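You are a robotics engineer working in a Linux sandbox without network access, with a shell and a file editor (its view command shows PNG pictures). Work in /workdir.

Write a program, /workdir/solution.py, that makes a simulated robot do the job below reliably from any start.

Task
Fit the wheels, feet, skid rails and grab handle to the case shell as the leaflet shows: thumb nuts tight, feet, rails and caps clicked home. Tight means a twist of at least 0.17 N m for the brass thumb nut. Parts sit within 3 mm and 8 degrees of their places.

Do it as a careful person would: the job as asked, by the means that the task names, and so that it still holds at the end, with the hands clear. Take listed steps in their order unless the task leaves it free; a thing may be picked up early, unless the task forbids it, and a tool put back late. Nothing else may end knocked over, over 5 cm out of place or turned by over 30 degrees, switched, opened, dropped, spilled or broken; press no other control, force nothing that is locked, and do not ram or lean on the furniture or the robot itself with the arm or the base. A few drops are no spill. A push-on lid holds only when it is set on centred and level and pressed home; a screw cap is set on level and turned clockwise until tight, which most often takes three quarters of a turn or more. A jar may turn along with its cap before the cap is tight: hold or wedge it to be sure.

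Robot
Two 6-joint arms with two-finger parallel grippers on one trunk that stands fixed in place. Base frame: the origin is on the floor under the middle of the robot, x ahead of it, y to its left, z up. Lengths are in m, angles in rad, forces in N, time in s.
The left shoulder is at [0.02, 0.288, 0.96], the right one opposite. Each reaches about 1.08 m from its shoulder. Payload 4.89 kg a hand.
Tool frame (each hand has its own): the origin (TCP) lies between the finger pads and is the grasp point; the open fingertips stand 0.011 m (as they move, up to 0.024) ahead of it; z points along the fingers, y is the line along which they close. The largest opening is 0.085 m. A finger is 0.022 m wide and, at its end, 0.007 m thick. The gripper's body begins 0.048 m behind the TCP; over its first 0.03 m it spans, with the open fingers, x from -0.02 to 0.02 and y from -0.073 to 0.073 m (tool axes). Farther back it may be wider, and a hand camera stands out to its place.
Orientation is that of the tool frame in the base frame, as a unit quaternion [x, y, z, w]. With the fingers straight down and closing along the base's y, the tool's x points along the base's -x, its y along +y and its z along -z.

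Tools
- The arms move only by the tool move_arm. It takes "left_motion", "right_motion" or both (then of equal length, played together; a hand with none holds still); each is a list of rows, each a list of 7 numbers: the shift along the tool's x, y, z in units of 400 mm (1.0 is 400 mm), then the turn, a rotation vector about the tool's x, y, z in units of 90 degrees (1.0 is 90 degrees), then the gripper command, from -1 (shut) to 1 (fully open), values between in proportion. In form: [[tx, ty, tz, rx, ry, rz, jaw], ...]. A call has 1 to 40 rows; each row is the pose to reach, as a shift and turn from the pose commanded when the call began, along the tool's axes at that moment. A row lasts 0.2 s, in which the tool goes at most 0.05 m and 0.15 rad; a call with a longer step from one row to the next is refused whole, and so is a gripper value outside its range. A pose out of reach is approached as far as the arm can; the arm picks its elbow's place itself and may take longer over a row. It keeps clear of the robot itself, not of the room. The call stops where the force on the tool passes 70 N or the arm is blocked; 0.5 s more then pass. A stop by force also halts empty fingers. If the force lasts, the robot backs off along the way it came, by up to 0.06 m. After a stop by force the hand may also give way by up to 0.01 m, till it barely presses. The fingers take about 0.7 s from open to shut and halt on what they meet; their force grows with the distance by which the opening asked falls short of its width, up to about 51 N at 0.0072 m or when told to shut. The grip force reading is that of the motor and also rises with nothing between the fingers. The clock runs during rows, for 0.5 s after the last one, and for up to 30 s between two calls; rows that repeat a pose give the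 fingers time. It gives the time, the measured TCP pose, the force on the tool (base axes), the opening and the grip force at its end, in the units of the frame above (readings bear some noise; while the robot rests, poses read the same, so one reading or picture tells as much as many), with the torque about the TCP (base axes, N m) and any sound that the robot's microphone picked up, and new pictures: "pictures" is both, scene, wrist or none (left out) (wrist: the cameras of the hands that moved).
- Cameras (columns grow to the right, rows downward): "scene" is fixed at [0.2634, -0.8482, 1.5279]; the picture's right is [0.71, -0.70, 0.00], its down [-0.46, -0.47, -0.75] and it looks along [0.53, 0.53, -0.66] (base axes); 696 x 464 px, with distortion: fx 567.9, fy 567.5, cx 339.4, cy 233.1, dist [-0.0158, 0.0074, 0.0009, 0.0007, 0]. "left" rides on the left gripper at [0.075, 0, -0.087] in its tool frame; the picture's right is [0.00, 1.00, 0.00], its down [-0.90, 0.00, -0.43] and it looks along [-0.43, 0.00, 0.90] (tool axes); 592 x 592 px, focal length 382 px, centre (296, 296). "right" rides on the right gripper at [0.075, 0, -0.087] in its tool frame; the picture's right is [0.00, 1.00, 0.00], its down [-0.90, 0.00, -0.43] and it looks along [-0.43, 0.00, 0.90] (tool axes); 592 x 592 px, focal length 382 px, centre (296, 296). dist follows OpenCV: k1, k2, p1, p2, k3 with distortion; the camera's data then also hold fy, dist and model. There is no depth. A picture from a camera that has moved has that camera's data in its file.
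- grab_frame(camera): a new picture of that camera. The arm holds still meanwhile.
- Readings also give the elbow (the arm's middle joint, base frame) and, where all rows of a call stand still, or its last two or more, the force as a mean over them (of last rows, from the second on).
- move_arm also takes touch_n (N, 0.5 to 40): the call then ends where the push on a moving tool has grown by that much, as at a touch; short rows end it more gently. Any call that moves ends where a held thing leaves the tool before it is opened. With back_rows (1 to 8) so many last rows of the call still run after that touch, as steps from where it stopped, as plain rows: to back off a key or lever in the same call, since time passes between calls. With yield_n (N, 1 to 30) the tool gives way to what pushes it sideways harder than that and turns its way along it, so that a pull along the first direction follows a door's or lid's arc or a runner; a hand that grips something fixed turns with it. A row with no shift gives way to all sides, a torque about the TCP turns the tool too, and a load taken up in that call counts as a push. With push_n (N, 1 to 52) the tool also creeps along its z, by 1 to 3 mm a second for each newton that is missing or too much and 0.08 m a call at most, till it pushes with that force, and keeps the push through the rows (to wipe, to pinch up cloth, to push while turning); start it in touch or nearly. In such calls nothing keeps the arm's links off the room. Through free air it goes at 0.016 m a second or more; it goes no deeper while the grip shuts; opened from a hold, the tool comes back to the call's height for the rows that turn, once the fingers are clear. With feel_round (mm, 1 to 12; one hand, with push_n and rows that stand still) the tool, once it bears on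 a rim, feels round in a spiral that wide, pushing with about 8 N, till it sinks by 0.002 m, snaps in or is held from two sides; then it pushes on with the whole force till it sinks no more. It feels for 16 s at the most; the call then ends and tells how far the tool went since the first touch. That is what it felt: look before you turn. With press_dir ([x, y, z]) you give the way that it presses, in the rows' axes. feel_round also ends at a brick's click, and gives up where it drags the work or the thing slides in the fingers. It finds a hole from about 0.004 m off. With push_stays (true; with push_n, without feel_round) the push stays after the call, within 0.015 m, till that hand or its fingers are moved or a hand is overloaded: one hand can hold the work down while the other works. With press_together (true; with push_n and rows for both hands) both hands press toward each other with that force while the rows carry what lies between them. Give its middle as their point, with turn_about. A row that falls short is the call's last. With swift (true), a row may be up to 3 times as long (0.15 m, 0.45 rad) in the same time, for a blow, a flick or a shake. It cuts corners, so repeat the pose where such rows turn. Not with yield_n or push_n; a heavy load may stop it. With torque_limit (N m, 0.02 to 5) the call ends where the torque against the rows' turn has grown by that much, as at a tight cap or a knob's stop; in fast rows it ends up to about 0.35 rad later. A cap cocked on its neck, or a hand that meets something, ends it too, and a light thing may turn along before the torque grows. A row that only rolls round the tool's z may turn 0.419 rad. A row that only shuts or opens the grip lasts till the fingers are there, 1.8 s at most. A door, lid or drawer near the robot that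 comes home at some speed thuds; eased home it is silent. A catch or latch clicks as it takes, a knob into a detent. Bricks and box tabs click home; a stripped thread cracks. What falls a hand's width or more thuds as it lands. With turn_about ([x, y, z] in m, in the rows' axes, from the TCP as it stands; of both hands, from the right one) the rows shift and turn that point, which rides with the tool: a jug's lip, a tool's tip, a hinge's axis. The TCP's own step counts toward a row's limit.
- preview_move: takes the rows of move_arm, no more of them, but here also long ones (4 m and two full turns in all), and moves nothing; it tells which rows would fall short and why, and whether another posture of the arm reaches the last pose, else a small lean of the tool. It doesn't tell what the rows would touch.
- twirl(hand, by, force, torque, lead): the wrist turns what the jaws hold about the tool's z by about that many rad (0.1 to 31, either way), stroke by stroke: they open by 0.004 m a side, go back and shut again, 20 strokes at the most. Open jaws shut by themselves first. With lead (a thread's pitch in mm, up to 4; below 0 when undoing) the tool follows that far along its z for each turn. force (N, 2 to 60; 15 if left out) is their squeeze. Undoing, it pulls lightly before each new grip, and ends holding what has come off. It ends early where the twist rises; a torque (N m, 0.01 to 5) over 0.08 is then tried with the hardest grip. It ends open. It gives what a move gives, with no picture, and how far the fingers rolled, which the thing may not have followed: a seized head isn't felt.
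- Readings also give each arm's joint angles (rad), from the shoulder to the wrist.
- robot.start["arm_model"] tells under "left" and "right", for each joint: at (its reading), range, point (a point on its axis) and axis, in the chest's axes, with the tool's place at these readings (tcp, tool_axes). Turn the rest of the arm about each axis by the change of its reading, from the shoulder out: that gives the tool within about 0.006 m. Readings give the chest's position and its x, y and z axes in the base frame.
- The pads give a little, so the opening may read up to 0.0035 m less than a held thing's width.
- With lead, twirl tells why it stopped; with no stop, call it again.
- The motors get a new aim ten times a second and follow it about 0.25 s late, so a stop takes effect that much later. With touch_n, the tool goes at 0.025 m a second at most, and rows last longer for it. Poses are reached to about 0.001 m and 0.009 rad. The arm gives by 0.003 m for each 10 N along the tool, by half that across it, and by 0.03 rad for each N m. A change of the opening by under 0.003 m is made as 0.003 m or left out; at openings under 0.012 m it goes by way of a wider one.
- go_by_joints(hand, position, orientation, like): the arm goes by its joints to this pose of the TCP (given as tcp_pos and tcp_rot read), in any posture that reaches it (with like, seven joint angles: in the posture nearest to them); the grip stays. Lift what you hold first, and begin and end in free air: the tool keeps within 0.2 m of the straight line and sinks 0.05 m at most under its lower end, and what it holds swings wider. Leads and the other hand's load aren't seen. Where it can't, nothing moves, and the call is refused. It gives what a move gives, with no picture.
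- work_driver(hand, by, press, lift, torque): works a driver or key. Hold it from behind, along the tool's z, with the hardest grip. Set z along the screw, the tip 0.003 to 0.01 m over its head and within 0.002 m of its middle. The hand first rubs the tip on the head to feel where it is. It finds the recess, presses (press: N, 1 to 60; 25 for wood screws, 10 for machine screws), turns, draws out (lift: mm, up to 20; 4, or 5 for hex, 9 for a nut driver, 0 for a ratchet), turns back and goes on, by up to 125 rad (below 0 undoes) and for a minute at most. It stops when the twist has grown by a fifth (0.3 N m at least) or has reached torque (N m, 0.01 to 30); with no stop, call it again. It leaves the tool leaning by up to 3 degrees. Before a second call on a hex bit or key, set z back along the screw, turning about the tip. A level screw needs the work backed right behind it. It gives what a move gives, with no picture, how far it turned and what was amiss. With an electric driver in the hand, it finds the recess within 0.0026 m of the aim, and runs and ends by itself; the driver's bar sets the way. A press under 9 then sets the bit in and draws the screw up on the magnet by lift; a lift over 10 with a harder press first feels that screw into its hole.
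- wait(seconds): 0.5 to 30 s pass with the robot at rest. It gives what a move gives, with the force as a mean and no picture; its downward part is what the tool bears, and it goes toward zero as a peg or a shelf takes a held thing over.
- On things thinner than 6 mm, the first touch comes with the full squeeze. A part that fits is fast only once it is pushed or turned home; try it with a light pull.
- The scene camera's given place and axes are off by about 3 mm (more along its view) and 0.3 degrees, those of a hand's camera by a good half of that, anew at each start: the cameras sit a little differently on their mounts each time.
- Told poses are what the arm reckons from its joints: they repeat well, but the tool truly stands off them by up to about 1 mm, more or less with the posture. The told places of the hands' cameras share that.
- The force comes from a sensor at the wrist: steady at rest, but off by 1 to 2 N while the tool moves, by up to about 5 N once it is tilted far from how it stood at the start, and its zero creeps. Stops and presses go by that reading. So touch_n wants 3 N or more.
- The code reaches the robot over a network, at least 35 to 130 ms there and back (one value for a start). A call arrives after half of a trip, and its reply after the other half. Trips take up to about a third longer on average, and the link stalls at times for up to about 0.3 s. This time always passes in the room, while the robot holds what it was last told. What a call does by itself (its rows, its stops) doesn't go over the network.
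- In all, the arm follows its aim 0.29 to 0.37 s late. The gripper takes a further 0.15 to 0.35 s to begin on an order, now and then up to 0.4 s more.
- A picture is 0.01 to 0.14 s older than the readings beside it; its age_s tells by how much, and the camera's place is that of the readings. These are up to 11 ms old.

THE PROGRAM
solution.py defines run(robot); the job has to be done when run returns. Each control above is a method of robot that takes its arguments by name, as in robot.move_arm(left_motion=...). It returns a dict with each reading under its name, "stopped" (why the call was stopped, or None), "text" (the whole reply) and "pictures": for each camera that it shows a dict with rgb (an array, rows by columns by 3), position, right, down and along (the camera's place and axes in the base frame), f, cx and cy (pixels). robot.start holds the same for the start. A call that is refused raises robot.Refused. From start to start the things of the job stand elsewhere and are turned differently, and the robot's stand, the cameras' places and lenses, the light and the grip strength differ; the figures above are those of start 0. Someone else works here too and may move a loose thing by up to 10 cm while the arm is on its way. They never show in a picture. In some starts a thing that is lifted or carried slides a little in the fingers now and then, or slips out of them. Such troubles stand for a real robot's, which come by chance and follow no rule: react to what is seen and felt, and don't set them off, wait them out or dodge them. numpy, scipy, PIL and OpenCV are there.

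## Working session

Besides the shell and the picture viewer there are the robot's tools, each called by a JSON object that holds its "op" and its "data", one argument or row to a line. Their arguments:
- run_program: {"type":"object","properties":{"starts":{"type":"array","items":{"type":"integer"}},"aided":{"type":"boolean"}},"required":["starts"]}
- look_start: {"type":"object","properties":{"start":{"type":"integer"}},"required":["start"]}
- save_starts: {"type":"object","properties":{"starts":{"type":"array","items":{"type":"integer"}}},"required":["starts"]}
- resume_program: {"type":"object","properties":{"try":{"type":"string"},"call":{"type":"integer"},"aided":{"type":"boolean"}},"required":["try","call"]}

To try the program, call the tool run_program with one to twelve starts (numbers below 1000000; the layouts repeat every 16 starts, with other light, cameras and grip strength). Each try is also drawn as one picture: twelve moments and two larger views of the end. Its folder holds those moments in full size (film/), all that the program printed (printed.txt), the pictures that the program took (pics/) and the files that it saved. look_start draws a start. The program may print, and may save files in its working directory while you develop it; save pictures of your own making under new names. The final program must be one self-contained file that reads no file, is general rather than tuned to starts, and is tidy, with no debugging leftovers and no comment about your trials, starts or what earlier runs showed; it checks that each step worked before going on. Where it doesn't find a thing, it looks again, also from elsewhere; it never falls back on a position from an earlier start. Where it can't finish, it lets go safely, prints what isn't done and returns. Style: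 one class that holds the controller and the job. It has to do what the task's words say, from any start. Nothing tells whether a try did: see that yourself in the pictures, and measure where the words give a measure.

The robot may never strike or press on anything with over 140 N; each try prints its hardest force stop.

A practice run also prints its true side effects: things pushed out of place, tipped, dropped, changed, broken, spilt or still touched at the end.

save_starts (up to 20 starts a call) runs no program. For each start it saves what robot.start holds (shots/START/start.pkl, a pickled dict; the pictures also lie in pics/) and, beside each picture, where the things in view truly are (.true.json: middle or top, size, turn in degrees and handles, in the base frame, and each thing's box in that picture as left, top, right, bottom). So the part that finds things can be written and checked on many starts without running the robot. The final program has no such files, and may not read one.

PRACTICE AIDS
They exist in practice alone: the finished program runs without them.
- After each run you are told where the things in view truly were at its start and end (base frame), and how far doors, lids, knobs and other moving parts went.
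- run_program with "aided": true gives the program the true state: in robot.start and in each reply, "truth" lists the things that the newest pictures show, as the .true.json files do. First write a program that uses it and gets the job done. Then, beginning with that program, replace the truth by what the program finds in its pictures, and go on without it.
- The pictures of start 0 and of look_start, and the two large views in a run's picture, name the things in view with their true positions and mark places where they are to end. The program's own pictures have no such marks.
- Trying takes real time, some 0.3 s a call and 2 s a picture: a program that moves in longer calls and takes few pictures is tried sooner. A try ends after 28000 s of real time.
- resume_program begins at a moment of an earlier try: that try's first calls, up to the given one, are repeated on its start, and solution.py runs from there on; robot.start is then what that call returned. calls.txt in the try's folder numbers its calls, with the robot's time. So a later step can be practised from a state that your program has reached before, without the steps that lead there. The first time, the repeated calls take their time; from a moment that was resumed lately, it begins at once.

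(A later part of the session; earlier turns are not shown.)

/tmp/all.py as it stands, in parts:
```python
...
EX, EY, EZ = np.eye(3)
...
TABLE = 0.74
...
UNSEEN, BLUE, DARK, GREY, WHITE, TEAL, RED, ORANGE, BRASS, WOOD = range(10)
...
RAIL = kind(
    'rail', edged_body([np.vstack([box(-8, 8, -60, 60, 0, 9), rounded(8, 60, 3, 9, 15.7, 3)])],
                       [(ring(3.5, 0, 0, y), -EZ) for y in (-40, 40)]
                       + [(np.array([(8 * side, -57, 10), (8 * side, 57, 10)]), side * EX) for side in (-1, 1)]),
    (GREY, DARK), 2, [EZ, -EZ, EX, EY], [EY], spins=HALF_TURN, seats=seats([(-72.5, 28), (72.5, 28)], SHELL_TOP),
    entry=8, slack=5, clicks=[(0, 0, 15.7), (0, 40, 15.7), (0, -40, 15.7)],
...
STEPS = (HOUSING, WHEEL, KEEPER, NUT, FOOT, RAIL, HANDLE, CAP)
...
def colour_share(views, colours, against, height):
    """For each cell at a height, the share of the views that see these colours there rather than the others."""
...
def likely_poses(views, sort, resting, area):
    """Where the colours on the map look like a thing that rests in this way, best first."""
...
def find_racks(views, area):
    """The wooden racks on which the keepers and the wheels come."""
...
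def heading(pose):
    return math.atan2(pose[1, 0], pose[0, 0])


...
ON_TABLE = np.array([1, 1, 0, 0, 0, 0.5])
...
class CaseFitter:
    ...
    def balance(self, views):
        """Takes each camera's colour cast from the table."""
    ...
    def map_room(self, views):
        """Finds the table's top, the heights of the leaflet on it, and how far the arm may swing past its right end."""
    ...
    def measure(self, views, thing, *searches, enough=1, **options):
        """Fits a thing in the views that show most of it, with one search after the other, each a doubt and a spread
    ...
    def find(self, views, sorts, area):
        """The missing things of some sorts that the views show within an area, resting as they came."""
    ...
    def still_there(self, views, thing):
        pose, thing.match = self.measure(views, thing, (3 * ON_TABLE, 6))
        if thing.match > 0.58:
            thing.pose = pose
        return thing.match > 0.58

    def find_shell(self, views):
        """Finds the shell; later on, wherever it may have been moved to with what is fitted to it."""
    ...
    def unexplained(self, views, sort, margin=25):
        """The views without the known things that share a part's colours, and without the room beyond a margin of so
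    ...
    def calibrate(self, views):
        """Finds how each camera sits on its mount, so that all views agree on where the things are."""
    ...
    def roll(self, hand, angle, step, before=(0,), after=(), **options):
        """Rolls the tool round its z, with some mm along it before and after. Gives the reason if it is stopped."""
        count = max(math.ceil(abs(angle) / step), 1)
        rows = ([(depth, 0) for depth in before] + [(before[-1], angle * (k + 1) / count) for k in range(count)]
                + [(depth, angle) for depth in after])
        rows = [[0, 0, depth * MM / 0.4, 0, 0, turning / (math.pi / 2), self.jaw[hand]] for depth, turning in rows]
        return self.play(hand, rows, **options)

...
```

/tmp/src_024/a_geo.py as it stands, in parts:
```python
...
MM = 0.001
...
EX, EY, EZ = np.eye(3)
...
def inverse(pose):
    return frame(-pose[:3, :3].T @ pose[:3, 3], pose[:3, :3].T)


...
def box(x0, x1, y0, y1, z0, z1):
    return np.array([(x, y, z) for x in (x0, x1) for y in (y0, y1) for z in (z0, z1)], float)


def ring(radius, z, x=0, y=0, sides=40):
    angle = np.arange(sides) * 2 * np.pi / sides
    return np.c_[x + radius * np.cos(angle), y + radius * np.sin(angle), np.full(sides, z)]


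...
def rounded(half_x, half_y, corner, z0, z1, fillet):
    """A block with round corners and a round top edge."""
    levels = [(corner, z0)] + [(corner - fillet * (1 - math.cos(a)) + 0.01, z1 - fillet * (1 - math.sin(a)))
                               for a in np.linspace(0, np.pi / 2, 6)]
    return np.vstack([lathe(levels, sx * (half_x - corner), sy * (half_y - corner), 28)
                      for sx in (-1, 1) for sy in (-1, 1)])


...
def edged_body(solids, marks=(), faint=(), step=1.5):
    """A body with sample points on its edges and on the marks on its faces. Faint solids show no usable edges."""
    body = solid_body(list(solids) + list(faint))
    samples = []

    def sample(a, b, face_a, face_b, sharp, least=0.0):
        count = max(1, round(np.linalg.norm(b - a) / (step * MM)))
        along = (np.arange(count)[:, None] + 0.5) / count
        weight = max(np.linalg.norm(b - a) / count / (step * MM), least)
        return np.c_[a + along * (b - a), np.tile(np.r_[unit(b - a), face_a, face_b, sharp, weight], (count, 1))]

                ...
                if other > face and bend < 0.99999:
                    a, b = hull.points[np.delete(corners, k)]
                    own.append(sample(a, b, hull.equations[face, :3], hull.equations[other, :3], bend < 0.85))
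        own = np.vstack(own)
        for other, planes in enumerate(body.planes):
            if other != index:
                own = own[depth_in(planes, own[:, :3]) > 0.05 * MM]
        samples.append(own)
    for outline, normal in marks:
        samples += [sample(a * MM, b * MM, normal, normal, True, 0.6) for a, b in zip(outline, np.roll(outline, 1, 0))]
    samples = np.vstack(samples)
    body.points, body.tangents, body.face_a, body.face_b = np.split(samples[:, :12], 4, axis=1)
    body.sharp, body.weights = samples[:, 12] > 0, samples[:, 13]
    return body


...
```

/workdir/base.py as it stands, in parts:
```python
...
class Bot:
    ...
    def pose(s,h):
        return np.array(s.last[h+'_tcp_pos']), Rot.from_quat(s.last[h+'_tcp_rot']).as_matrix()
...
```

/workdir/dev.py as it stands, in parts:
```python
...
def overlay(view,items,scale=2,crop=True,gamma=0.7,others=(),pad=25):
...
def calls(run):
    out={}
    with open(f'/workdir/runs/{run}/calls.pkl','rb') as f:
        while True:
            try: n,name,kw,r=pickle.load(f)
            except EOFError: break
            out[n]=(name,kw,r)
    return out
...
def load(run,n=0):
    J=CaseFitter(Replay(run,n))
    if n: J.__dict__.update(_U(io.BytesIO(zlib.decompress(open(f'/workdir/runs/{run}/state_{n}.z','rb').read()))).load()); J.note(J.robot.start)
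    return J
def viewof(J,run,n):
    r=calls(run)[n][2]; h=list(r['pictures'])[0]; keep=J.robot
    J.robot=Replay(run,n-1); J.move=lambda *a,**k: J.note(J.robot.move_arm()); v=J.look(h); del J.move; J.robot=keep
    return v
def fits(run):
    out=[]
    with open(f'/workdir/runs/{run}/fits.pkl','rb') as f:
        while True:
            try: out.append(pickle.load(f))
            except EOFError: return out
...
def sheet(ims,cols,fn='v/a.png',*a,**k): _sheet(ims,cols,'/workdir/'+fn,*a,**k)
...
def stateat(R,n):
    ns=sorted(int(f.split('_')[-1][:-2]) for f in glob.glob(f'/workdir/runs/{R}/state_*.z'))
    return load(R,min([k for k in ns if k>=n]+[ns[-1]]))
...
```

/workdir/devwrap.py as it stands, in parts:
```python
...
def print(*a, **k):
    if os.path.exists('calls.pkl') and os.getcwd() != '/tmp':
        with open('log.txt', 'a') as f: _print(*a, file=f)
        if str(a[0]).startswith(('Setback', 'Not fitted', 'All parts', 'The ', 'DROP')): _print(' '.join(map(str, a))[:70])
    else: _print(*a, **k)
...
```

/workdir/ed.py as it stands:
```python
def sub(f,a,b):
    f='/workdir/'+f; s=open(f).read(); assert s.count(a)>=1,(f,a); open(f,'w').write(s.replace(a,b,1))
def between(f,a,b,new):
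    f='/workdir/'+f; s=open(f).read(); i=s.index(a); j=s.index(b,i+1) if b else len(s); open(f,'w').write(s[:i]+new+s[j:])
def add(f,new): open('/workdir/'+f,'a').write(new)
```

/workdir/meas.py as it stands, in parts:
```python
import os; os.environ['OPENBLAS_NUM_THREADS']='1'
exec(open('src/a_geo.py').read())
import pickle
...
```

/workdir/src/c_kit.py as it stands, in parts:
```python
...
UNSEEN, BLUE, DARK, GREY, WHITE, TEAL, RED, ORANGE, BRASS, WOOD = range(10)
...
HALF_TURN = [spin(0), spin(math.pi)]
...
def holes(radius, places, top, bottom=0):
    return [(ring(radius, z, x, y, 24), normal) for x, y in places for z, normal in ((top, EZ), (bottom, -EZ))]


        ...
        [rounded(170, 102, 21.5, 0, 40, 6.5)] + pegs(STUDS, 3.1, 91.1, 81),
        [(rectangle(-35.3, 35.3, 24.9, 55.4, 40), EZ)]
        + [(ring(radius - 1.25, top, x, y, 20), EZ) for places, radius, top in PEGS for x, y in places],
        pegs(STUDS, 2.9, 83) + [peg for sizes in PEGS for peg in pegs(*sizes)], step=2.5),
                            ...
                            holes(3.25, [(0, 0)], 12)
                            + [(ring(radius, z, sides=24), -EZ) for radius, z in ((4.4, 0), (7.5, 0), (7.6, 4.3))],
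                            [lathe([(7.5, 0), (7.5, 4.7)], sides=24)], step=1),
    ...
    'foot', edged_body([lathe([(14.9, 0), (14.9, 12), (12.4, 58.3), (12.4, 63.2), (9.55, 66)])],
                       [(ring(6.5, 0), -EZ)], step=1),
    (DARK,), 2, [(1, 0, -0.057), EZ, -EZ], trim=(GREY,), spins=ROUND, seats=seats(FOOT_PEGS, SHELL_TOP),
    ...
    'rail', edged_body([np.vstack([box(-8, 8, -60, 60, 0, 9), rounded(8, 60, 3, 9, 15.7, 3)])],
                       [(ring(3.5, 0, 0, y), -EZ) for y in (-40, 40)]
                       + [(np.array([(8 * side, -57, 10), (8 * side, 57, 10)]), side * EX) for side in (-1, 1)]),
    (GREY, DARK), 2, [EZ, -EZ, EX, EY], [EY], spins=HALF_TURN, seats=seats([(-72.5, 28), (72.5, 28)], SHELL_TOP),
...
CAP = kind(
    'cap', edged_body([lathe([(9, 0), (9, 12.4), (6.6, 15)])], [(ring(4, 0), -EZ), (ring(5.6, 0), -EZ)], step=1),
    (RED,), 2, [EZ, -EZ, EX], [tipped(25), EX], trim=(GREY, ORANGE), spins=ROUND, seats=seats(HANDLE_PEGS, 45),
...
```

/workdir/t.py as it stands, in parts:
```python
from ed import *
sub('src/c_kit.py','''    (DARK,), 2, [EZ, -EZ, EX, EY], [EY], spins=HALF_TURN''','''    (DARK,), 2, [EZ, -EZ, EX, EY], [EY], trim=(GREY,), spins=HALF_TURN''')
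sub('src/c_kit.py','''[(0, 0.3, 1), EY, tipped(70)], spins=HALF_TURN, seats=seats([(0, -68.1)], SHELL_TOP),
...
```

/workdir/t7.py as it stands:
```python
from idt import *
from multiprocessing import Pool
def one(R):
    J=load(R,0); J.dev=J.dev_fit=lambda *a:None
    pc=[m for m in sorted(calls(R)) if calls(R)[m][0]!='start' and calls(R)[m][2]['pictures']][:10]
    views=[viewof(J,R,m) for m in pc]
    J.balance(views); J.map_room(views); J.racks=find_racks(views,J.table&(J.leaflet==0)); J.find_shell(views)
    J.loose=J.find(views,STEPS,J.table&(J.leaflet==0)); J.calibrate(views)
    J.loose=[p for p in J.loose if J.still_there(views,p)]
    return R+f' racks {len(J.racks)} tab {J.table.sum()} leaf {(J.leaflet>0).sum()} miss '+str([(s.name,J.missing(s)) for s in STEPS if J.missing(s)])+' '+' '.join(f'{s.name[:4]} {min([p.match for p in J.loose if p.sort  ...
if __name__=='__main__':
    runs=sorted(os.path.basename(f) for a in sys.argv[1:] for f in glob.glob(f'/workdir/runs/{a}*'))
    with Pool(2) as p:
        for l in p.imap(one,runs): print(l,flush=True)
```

View /workdir/v/a.png

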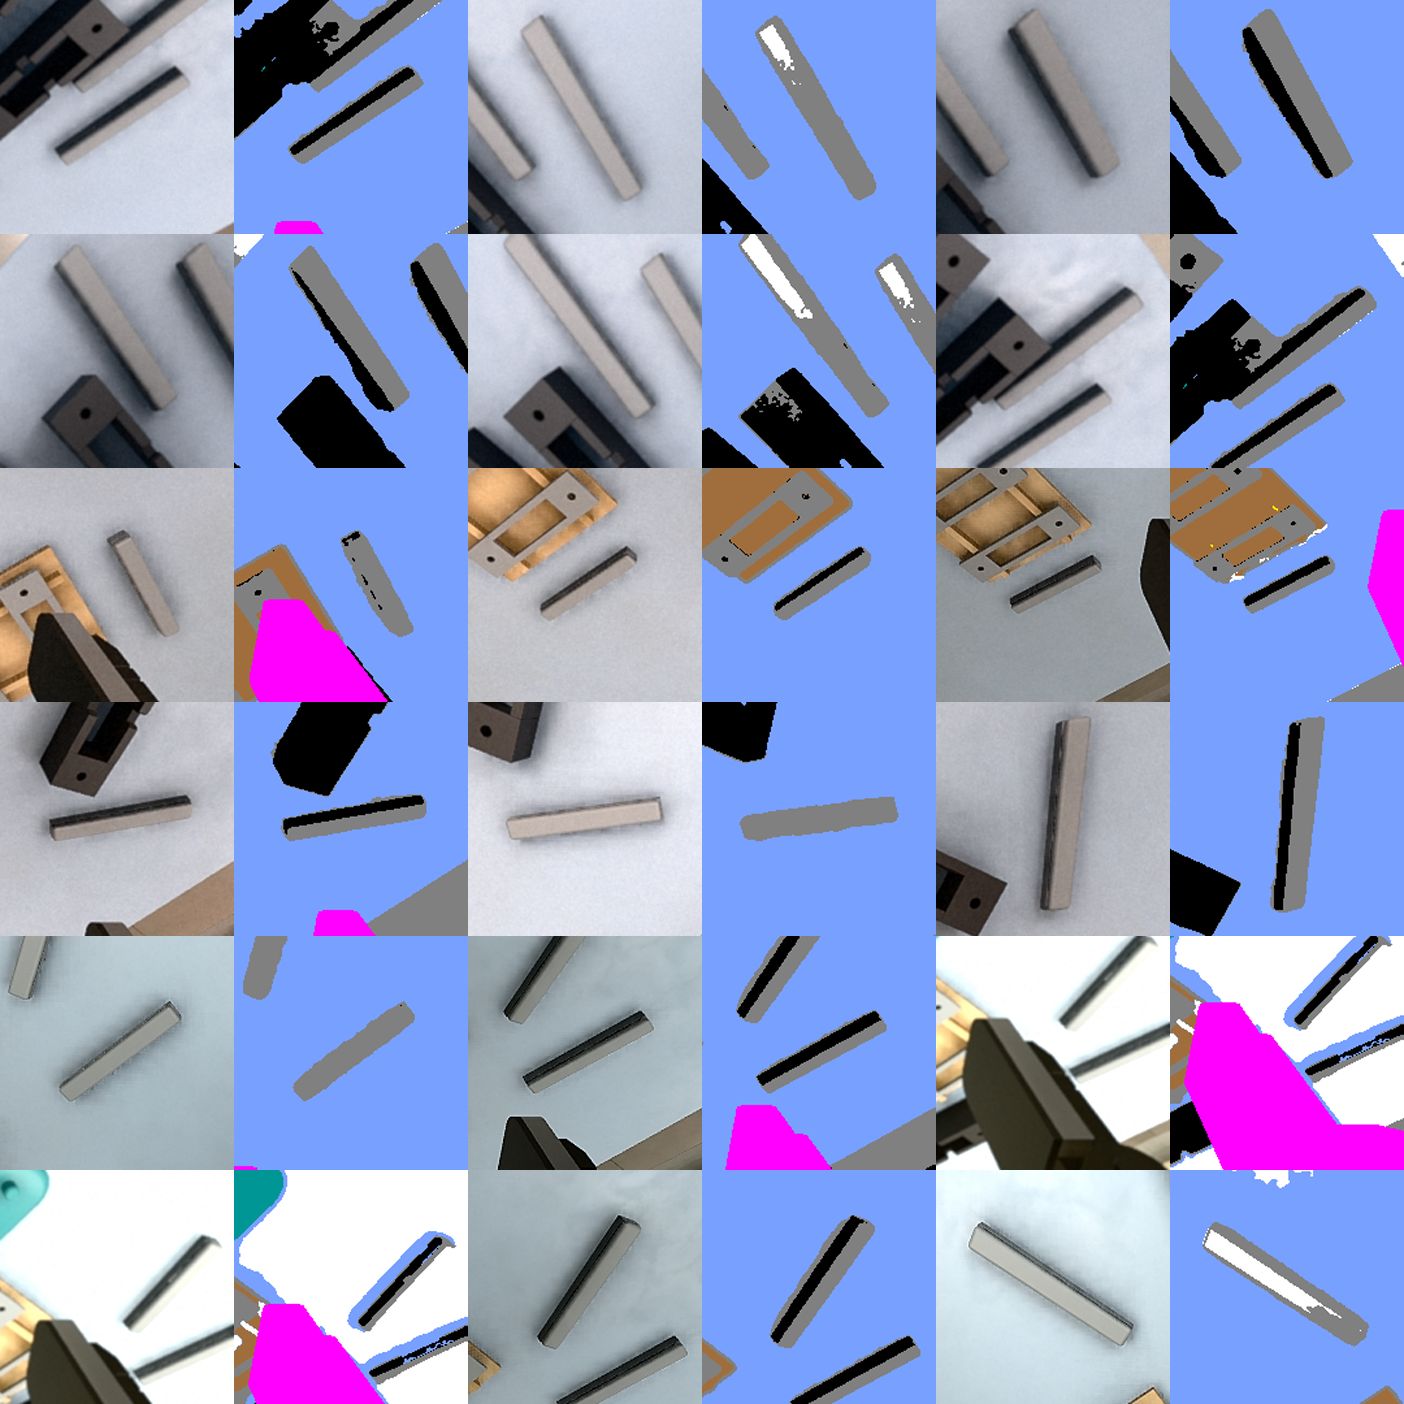

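```bash
cd /workdir && cat > q.py <<'E'
from t7 import *
for R in ['023_start42','024_start48']:
    J=load(R,0); J.dev=J.dev_fit=lambda *a:None
    pc=[m for m in sorted(calls(R)) if calls(R)[m][0]!='start' and calls(R)[m][2]['pictures']][:10]
    views=[viewof(J,R,m) for m in pc]
    J.balance(views); J.map_room(views); J.racks=find_racks(views,J.table&(J.leaflet==0)); J.find_shell(views)
    J.loose=J.find(views,STEPS,J.table&(J.leaflet==0))
    print(R,[(round(t.match,2),t.pose[:2,3].round(3),round(math.degrees(heading(t.pose)))) for t in J.candidates if t.sort is RAIL])
    J.calibrate(views)
    for t in J.loose:
        if t.sort is RAIL: print(J.still_there(views,t),t.match,J.last_fit[4:])
    print('true',[(t.pose[:2,3].round(3),round(math.degrees(heading(t.pose)))) for t in stateat(R,0).loose if t.sort is RAIL])
E
python q.py
```

```text
023_start42 [(np.float64(0.66), array([0.75, 0.37]), 86), (np.float64(0.57), array([0.7 , 0.32]), 91), (np.float64(0.4), array([ 0.83, -0.34]), 30), (np.float64(0.26), array([ 1.  , -0.41]), 113), (np.float64(0.33), array([ 1.01, -0.21]), 7)]
True 0.7150056640551157 (np.float64(0.5000341549205136), np.float64(0.9299771731897177))
True 0.5807368122962316 (np.float64(0.4188368779057245), np.float64(0.7426367466867387))
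true [(array([0.75, 0.37]), 87), (array([0.7 , 0.32]), 89)]
024_start48 [(np.float64(0.53), array([0.6 , 0.23]), 0), (np.float64(0.75), array([0.77, 0.35]), 53), (np.float64(0.33), array([0.6 , 0.08]), 0), (np.float64(0.33), array([ 0.76, -0.47]), 5), (np.float64(0.53), array([ 0.66, -0.4 ]), 173)]
True 0.7901458857866464 (np.float64(0.590566928996084), np.float64(0.9897248425772087))
true [(array([0.99, 0.24]), 81), (array([0.77, 0.35]), 52)]
```

```bash
cd /workdir && cat > q.py <<'E'
from t7 import *
ims=[]
for R in ['024_start48','023_start42']:
    J=stateat(R,0)
    pc=[m for m in sorted(calls(R)) if calls(R)[m][0]!='start' and calls(R)[m][2]['pictures']][:10]
    views=[viewof(J,R,m) for m in pc]
    for t in J.loose:
        if t.sort is RAIL:
            pose,m=J.measure(views,t,(3*ON_TABLE,6)); print(m,J.last_fit[4:])
            for v in J.last_fit[0]:
                im=overlay(v,[(RAIL.body,pose)],scale=1,others=J.last_fit[3],pad=12); f=440/max(im.shape[:2])
                ims.append(overlay(v,[(RAIL.body,pose)],scale=f,others=J.last_fit[3],pad=12))
    if R=='024_start48':
        J.loose=[]
        sh=colour_share(J.unexplained(views,RAIL),RAIL.colours,(BLUE,WOOD,TEAL),TABLE+.008)
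        m=(np.dstack([sh,sh,sh*0.5+0.5*J.table])*255).astype(np.uint8)[::-1,::-1]
sheet(ims,4); sheet([m],1,'v/b.png')
E
python q.py
```

```text
0.7756788210204577 (np.float64(0.5641137750711472), np.float64(0.9872438669697682))
0.7770501094813727 (np.float64(0.5610051980881248), np.float64(0.9930950208746205))
0.6553650418119173 (np.float64(0.380264529991906), np.float64(0.9304655536319286))
0.6379754346936652 (np.float64(0.41220189012453456), np.float64(0.8637489792627959))Traceback (most recent call last):
  File "/workdir/q.py", line 17, in <module>
    sheet(ims,4); sheet([m],1,'v/b.png')
                  ~~~~~^^^^^^^^^^^^^^^^^
  File "/workdir/dev.py", line 78, in sheet
    def sheet(ims,cols,fn='v/a.png',*a,**k): _sheet(ims,cols,'/workdir/'+fn,*a,**k)
                                             ~~~~~~^^^^^^^^^^^^^^^^^^^^^^^^^^^^^^^^
  File "/workdir/vt.py", line 9, in sheet
    H=max(i.shape[0] for i in out);W=max(i.shape[1] for i in out)
                                     ~~~^^^^^^^^^^^^^^^^^^^^^^^^^
  File "/workdir/vt.py", line 9, in <genexpr>
    H=max(i.shape[0] for i in out);W=max(i.shape[1] for i in out)
                                         ~~~~~~~^^^
IndexError: tuple index out of range
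```

View /workdir/v/a.png

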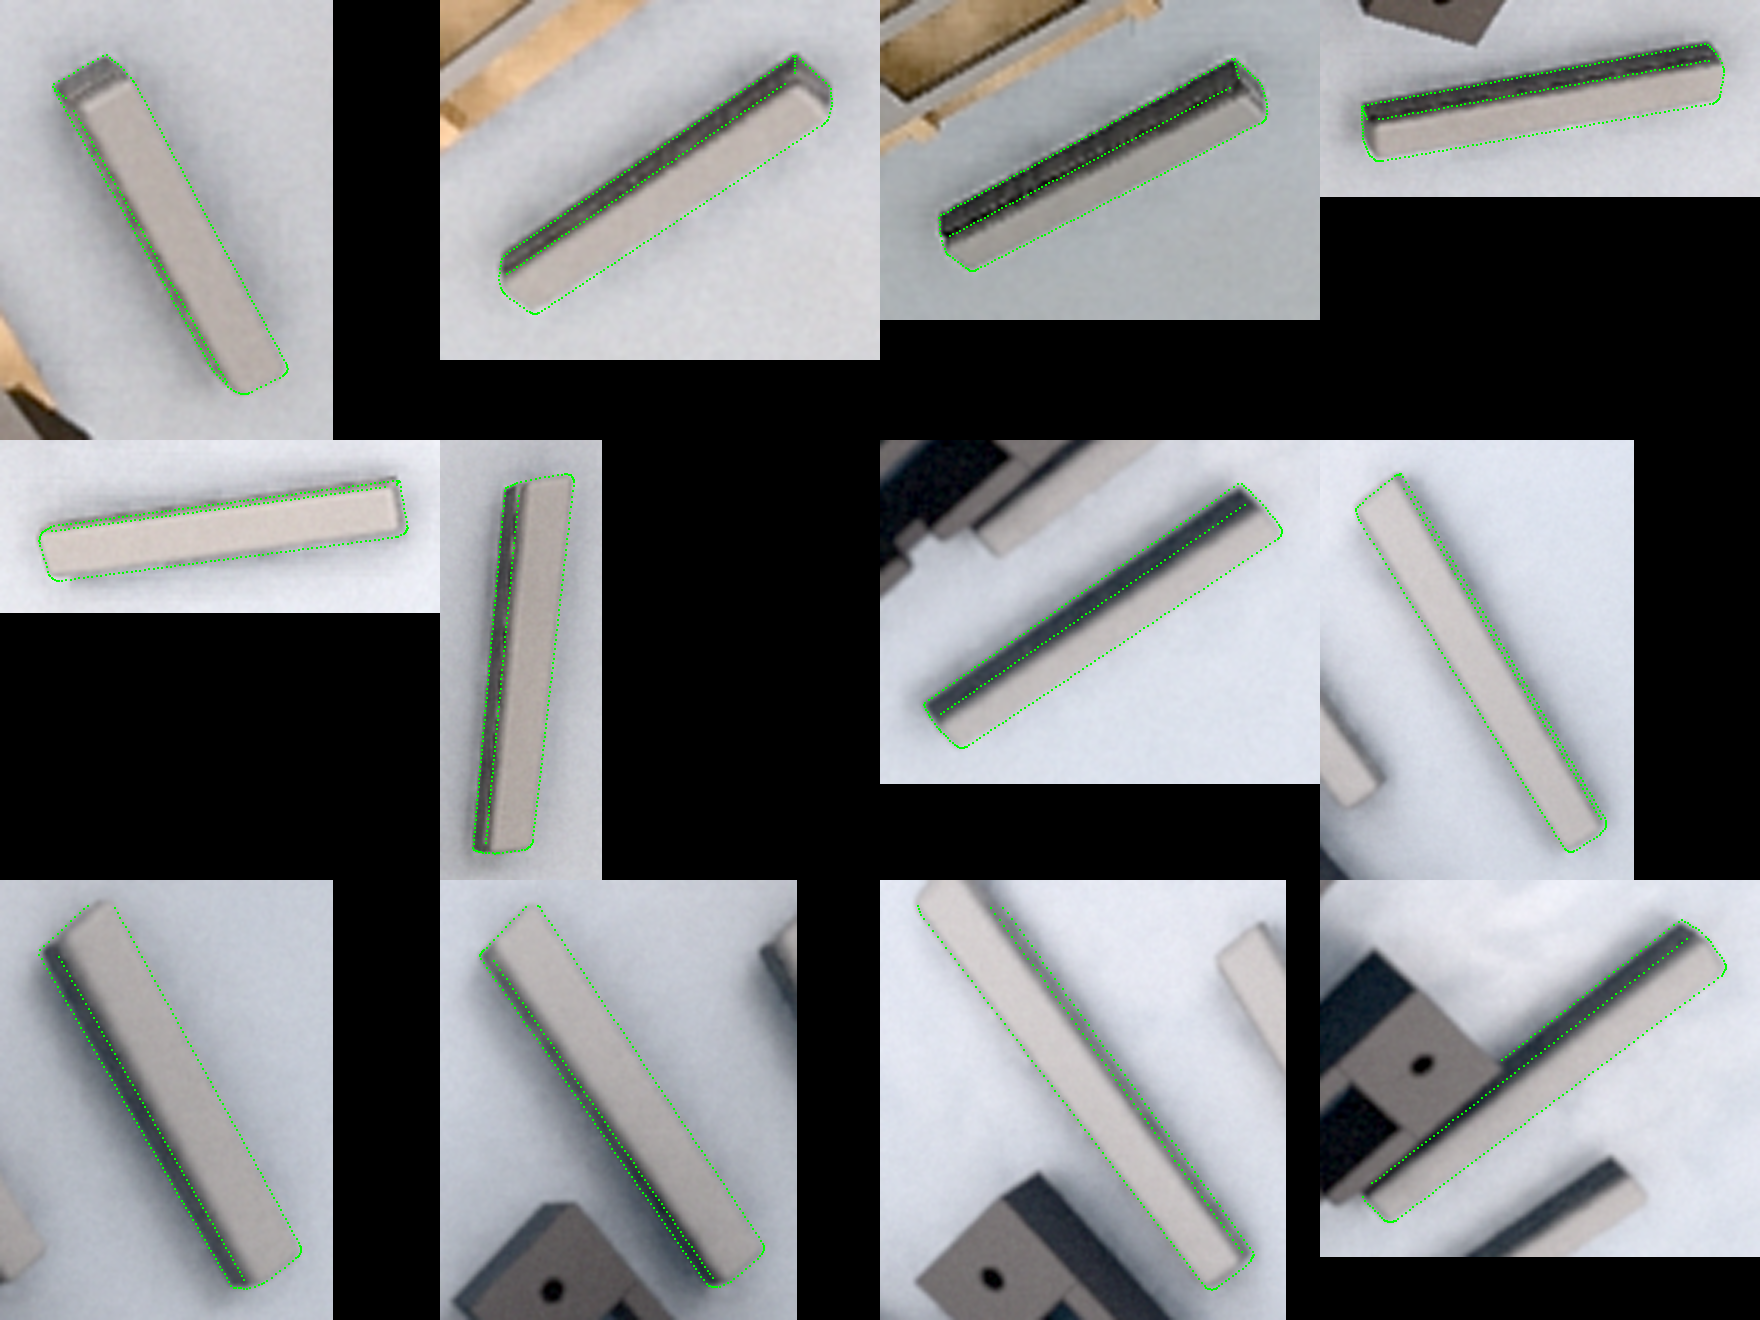

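```bash
cd /workdir && cat > q.py <<'E'
from t7 import *
ims=[]
for R,k in (('026_start49',3),('024_start48',2),('024_start55',2),('024_start51',1)):
    F=[f for f in fits(R) if f[2]=='rail' and f[1] in ('near','in hand','gripped')]
    for n,tag,name,h,W,pose,start,cam in ([F[0],F[2]] if k<3 else F[:3])[:k]:
        J=stateat(R,n); v=viewof(J,R,n)
        im=overlay(v,[(RAIL.body,pose)],scale=1,pad=14); f=440/max(im.shape[:2])
        ims.append(overlay(v,[(RAIL.body,pose)],scale=f,pad=14))
sheet(ims,4)
E
python q.py
```

```text
(no output)
```

View /workdir/v/a.png

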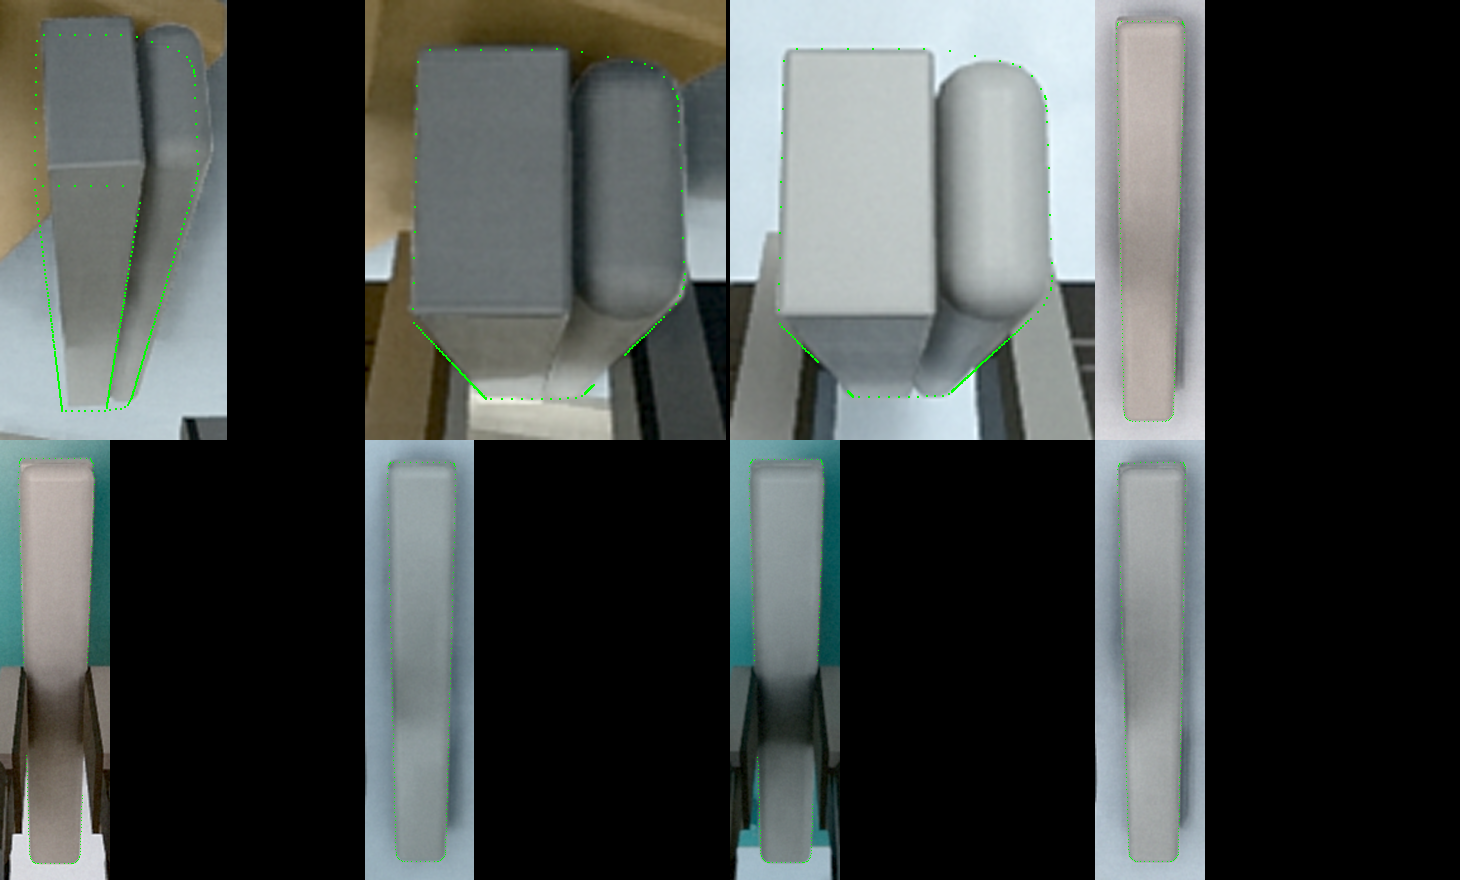

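```bash
cd /workdir && python - <<'E'
from ed import *
sub('src/a_geo.py','''    """A body with sample points on its edges and on the marks on its faces. Faint solids show no usable edges."""
''','''    """A body with sample points on its edges and on the marks on its faces. A mark is an outline, the way it faces and
    its weight. Faint solids show no usable edges."""
''')
sub('src/a_geo.py','''    for outline, normal in marks:
        samples += [sample(a * MM, b * MM, normal, normal, True, 0.6) for a, b in zip(outline, np.roll(outline, 1, 0))]
''','''    for outline, normal, weight in marks:
        samples += [sample(a * MM, b * MM, normal, normal, True, 0.6) * np.r_[np.ones(13), weight]
                    for a, b in zip(outline, np.roll(outline, 1, 0))]
''')
s=open('src/c_kit.py').read()
s=s.replace('(ring(radius, z, x, y, 24), normal) for','(ring(radius, z, x, y, 24), normal, 1) for').replace('55.4, 40), EZ)]','55.4, 40), EZ, 1)]').replace('x, y, 20), EZ) for','x, y, 20), EZ, 1) for').replace('sides=24), -EZ) for','sides=24), -EZ, 1) for').replace('(ring(6.5, 0), -EZ)','(ring(6.5, 0), -EZ, 1)').replace('(ring(3.5, 0, 0, y), -EZ)','(ring(3.5, 0, 0, y), -EZ, 1)').replace('side * EX) for side','side * EX, 1) for side').replace('[(ring(4, 0), -EZ), (ring(5.6, 0), -EZ)]','[(ring(radius, 0), -EZ, 1) for radius in (4, 5.6)]')
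open('src/c_kit.py','w').write(s)
E
cat > q.py <<'E'
from t7 import *
def mk(groove,gz,top,tx=7.12,tz=14.82):
    marks=[(ring(3.5,0,0,y),-EZ,1) for y in (-40,40)]
    for w,x,z in ((groove,8,gz),(top,tx,tz)):
        if w: marks+=[(np.array([(x*s,-57,z),(x*s,57,z)]),s*EX,w) for s in (-1,1)]
    return edged_body([np.vstack([box(-8,8,-60,60,0,9),rounded(8,60,3,9,15.7,3)])],marks)
M={'now':mk(1,10,0),'plain':mk(0,0,0),'top.5':mk(0,0,.5),'top.5 hi':mk(0,0,.5,6.5,15.3),'top.5 lo':mk(0,0,.5,7.6,14.2),'g.15 top.5':mk(.15,9.2,.5),'two':edged_body([box(-8,8,-60,60,0,9),rounded(7.7,59.6,2.7,9,15.7,2.7)],[(ring(3.5,0,0,y),-EZ,1) for y in (-40,40)])}
res={k:[] for k in M}
for R in sorted(os.path.basename(f) for f in glob.glob('/workdir/runs/02[34]*')):
    J=stateat(R,0)
    pc=[m for m in sorted(calls(R)) if calls(R)[m][0]!='start' and calls(R)[m][2]['pictures']][:10]
    views=[viewof(J,R,m) for m in pc]
    for t in J.loose:
        if t.sort is RAIL:
            for k,b in M.items():
                RAIL.body=b; pose,m=J.measure(views,t,(3*ON_TABLE,6)); res[k].append((J.last_fit[4],m,abs((inverse(t.pose)@pose)[0,3])*1000))
for k,r in res.items(): r=np.array(r); print(k,'mean',r.mean(0),'min',r.min(0))
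E
python q.py
```

```text
now mean [0.57 0.76 0.39] min [0.38 0.62 0.  ]
plain mean [0.78 0.86 0.29] min [0.56 0.68 0.01]
top.5 mean [0.82 0.89 0.3 ] min [0.72 0.73 0.02]
top.5 hi mean [0.75 0.85 0.42] min [0.65 0.72 0.04]
top.5 lo mean [0.8  0.88 0.27] min [0.66 0.73 0.  ]
g.15 top.5 mean [0.78 0.87 0.3 ] min [0.69 0.72 0.02]
two mean [0.66 0.8  0.29] min [0.51 0.67 0.01]
```

```bash
cd /workdir && python - <<'E'
from ed import *
sub('src/c_kit.py','''                       + [(np.array([(8 * side, -57, 10), (8 * side, 57, 10)]), side * EX, 1) for side in (-1, 1)]),
    (GREY, DARK), 2, [EZ, -EZ, EX, EY], [EY], spins=HALF_TURN, seats''','''                       + [(np.array([(x * side, -57, z), (x * side, 57, z)]), side * EX, weight)
                          for side in (-1, 1) for x, z, weight in ((8, 9.5, 0.15), (7.2, 14.7, 0.5))]),
    (GREY, DARK), 2, [EZ, -EZ, EX, EY], [EY], spins=HALF_TURN, seats''')
E
cat > q.py <<'E'
from t7 import *
R='024_start48'
J=stateat(R,0)
pc=[m for m in sorted(calls(R)) if calls(R)[m][0]!='start' and calls(R)[m][2]['pictures']][:10]
views=[viewof(J,R,m) for m in pc]; J.loose=[]
U=J.unexplained(views,RAIL)
ims=[]
for z in (.002,.014):
    sh=colour_share(U,RAIL.colours,(BLUE,WOOD,TEAL),TABLE+z)
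    ims.append(np.ascontiguousarray((np.dstack([sh,sh,sh*0.5+0.5*J.table])*255).astype(np.uint8)[::-1,::-1]))
sheet(ims,2)
print([p[:2,3] for p in likely_poses(U,RAIL,RAIL.comes,J.table&(J.leaflet==0))])
E
python q.py
```

```text
[array([0.6 , 0.23]), array([0.6 , 0.07]), array([0.77, 0.35]), array([0.61, 0.27]), array([ 0.66, -0.4 ])]
```

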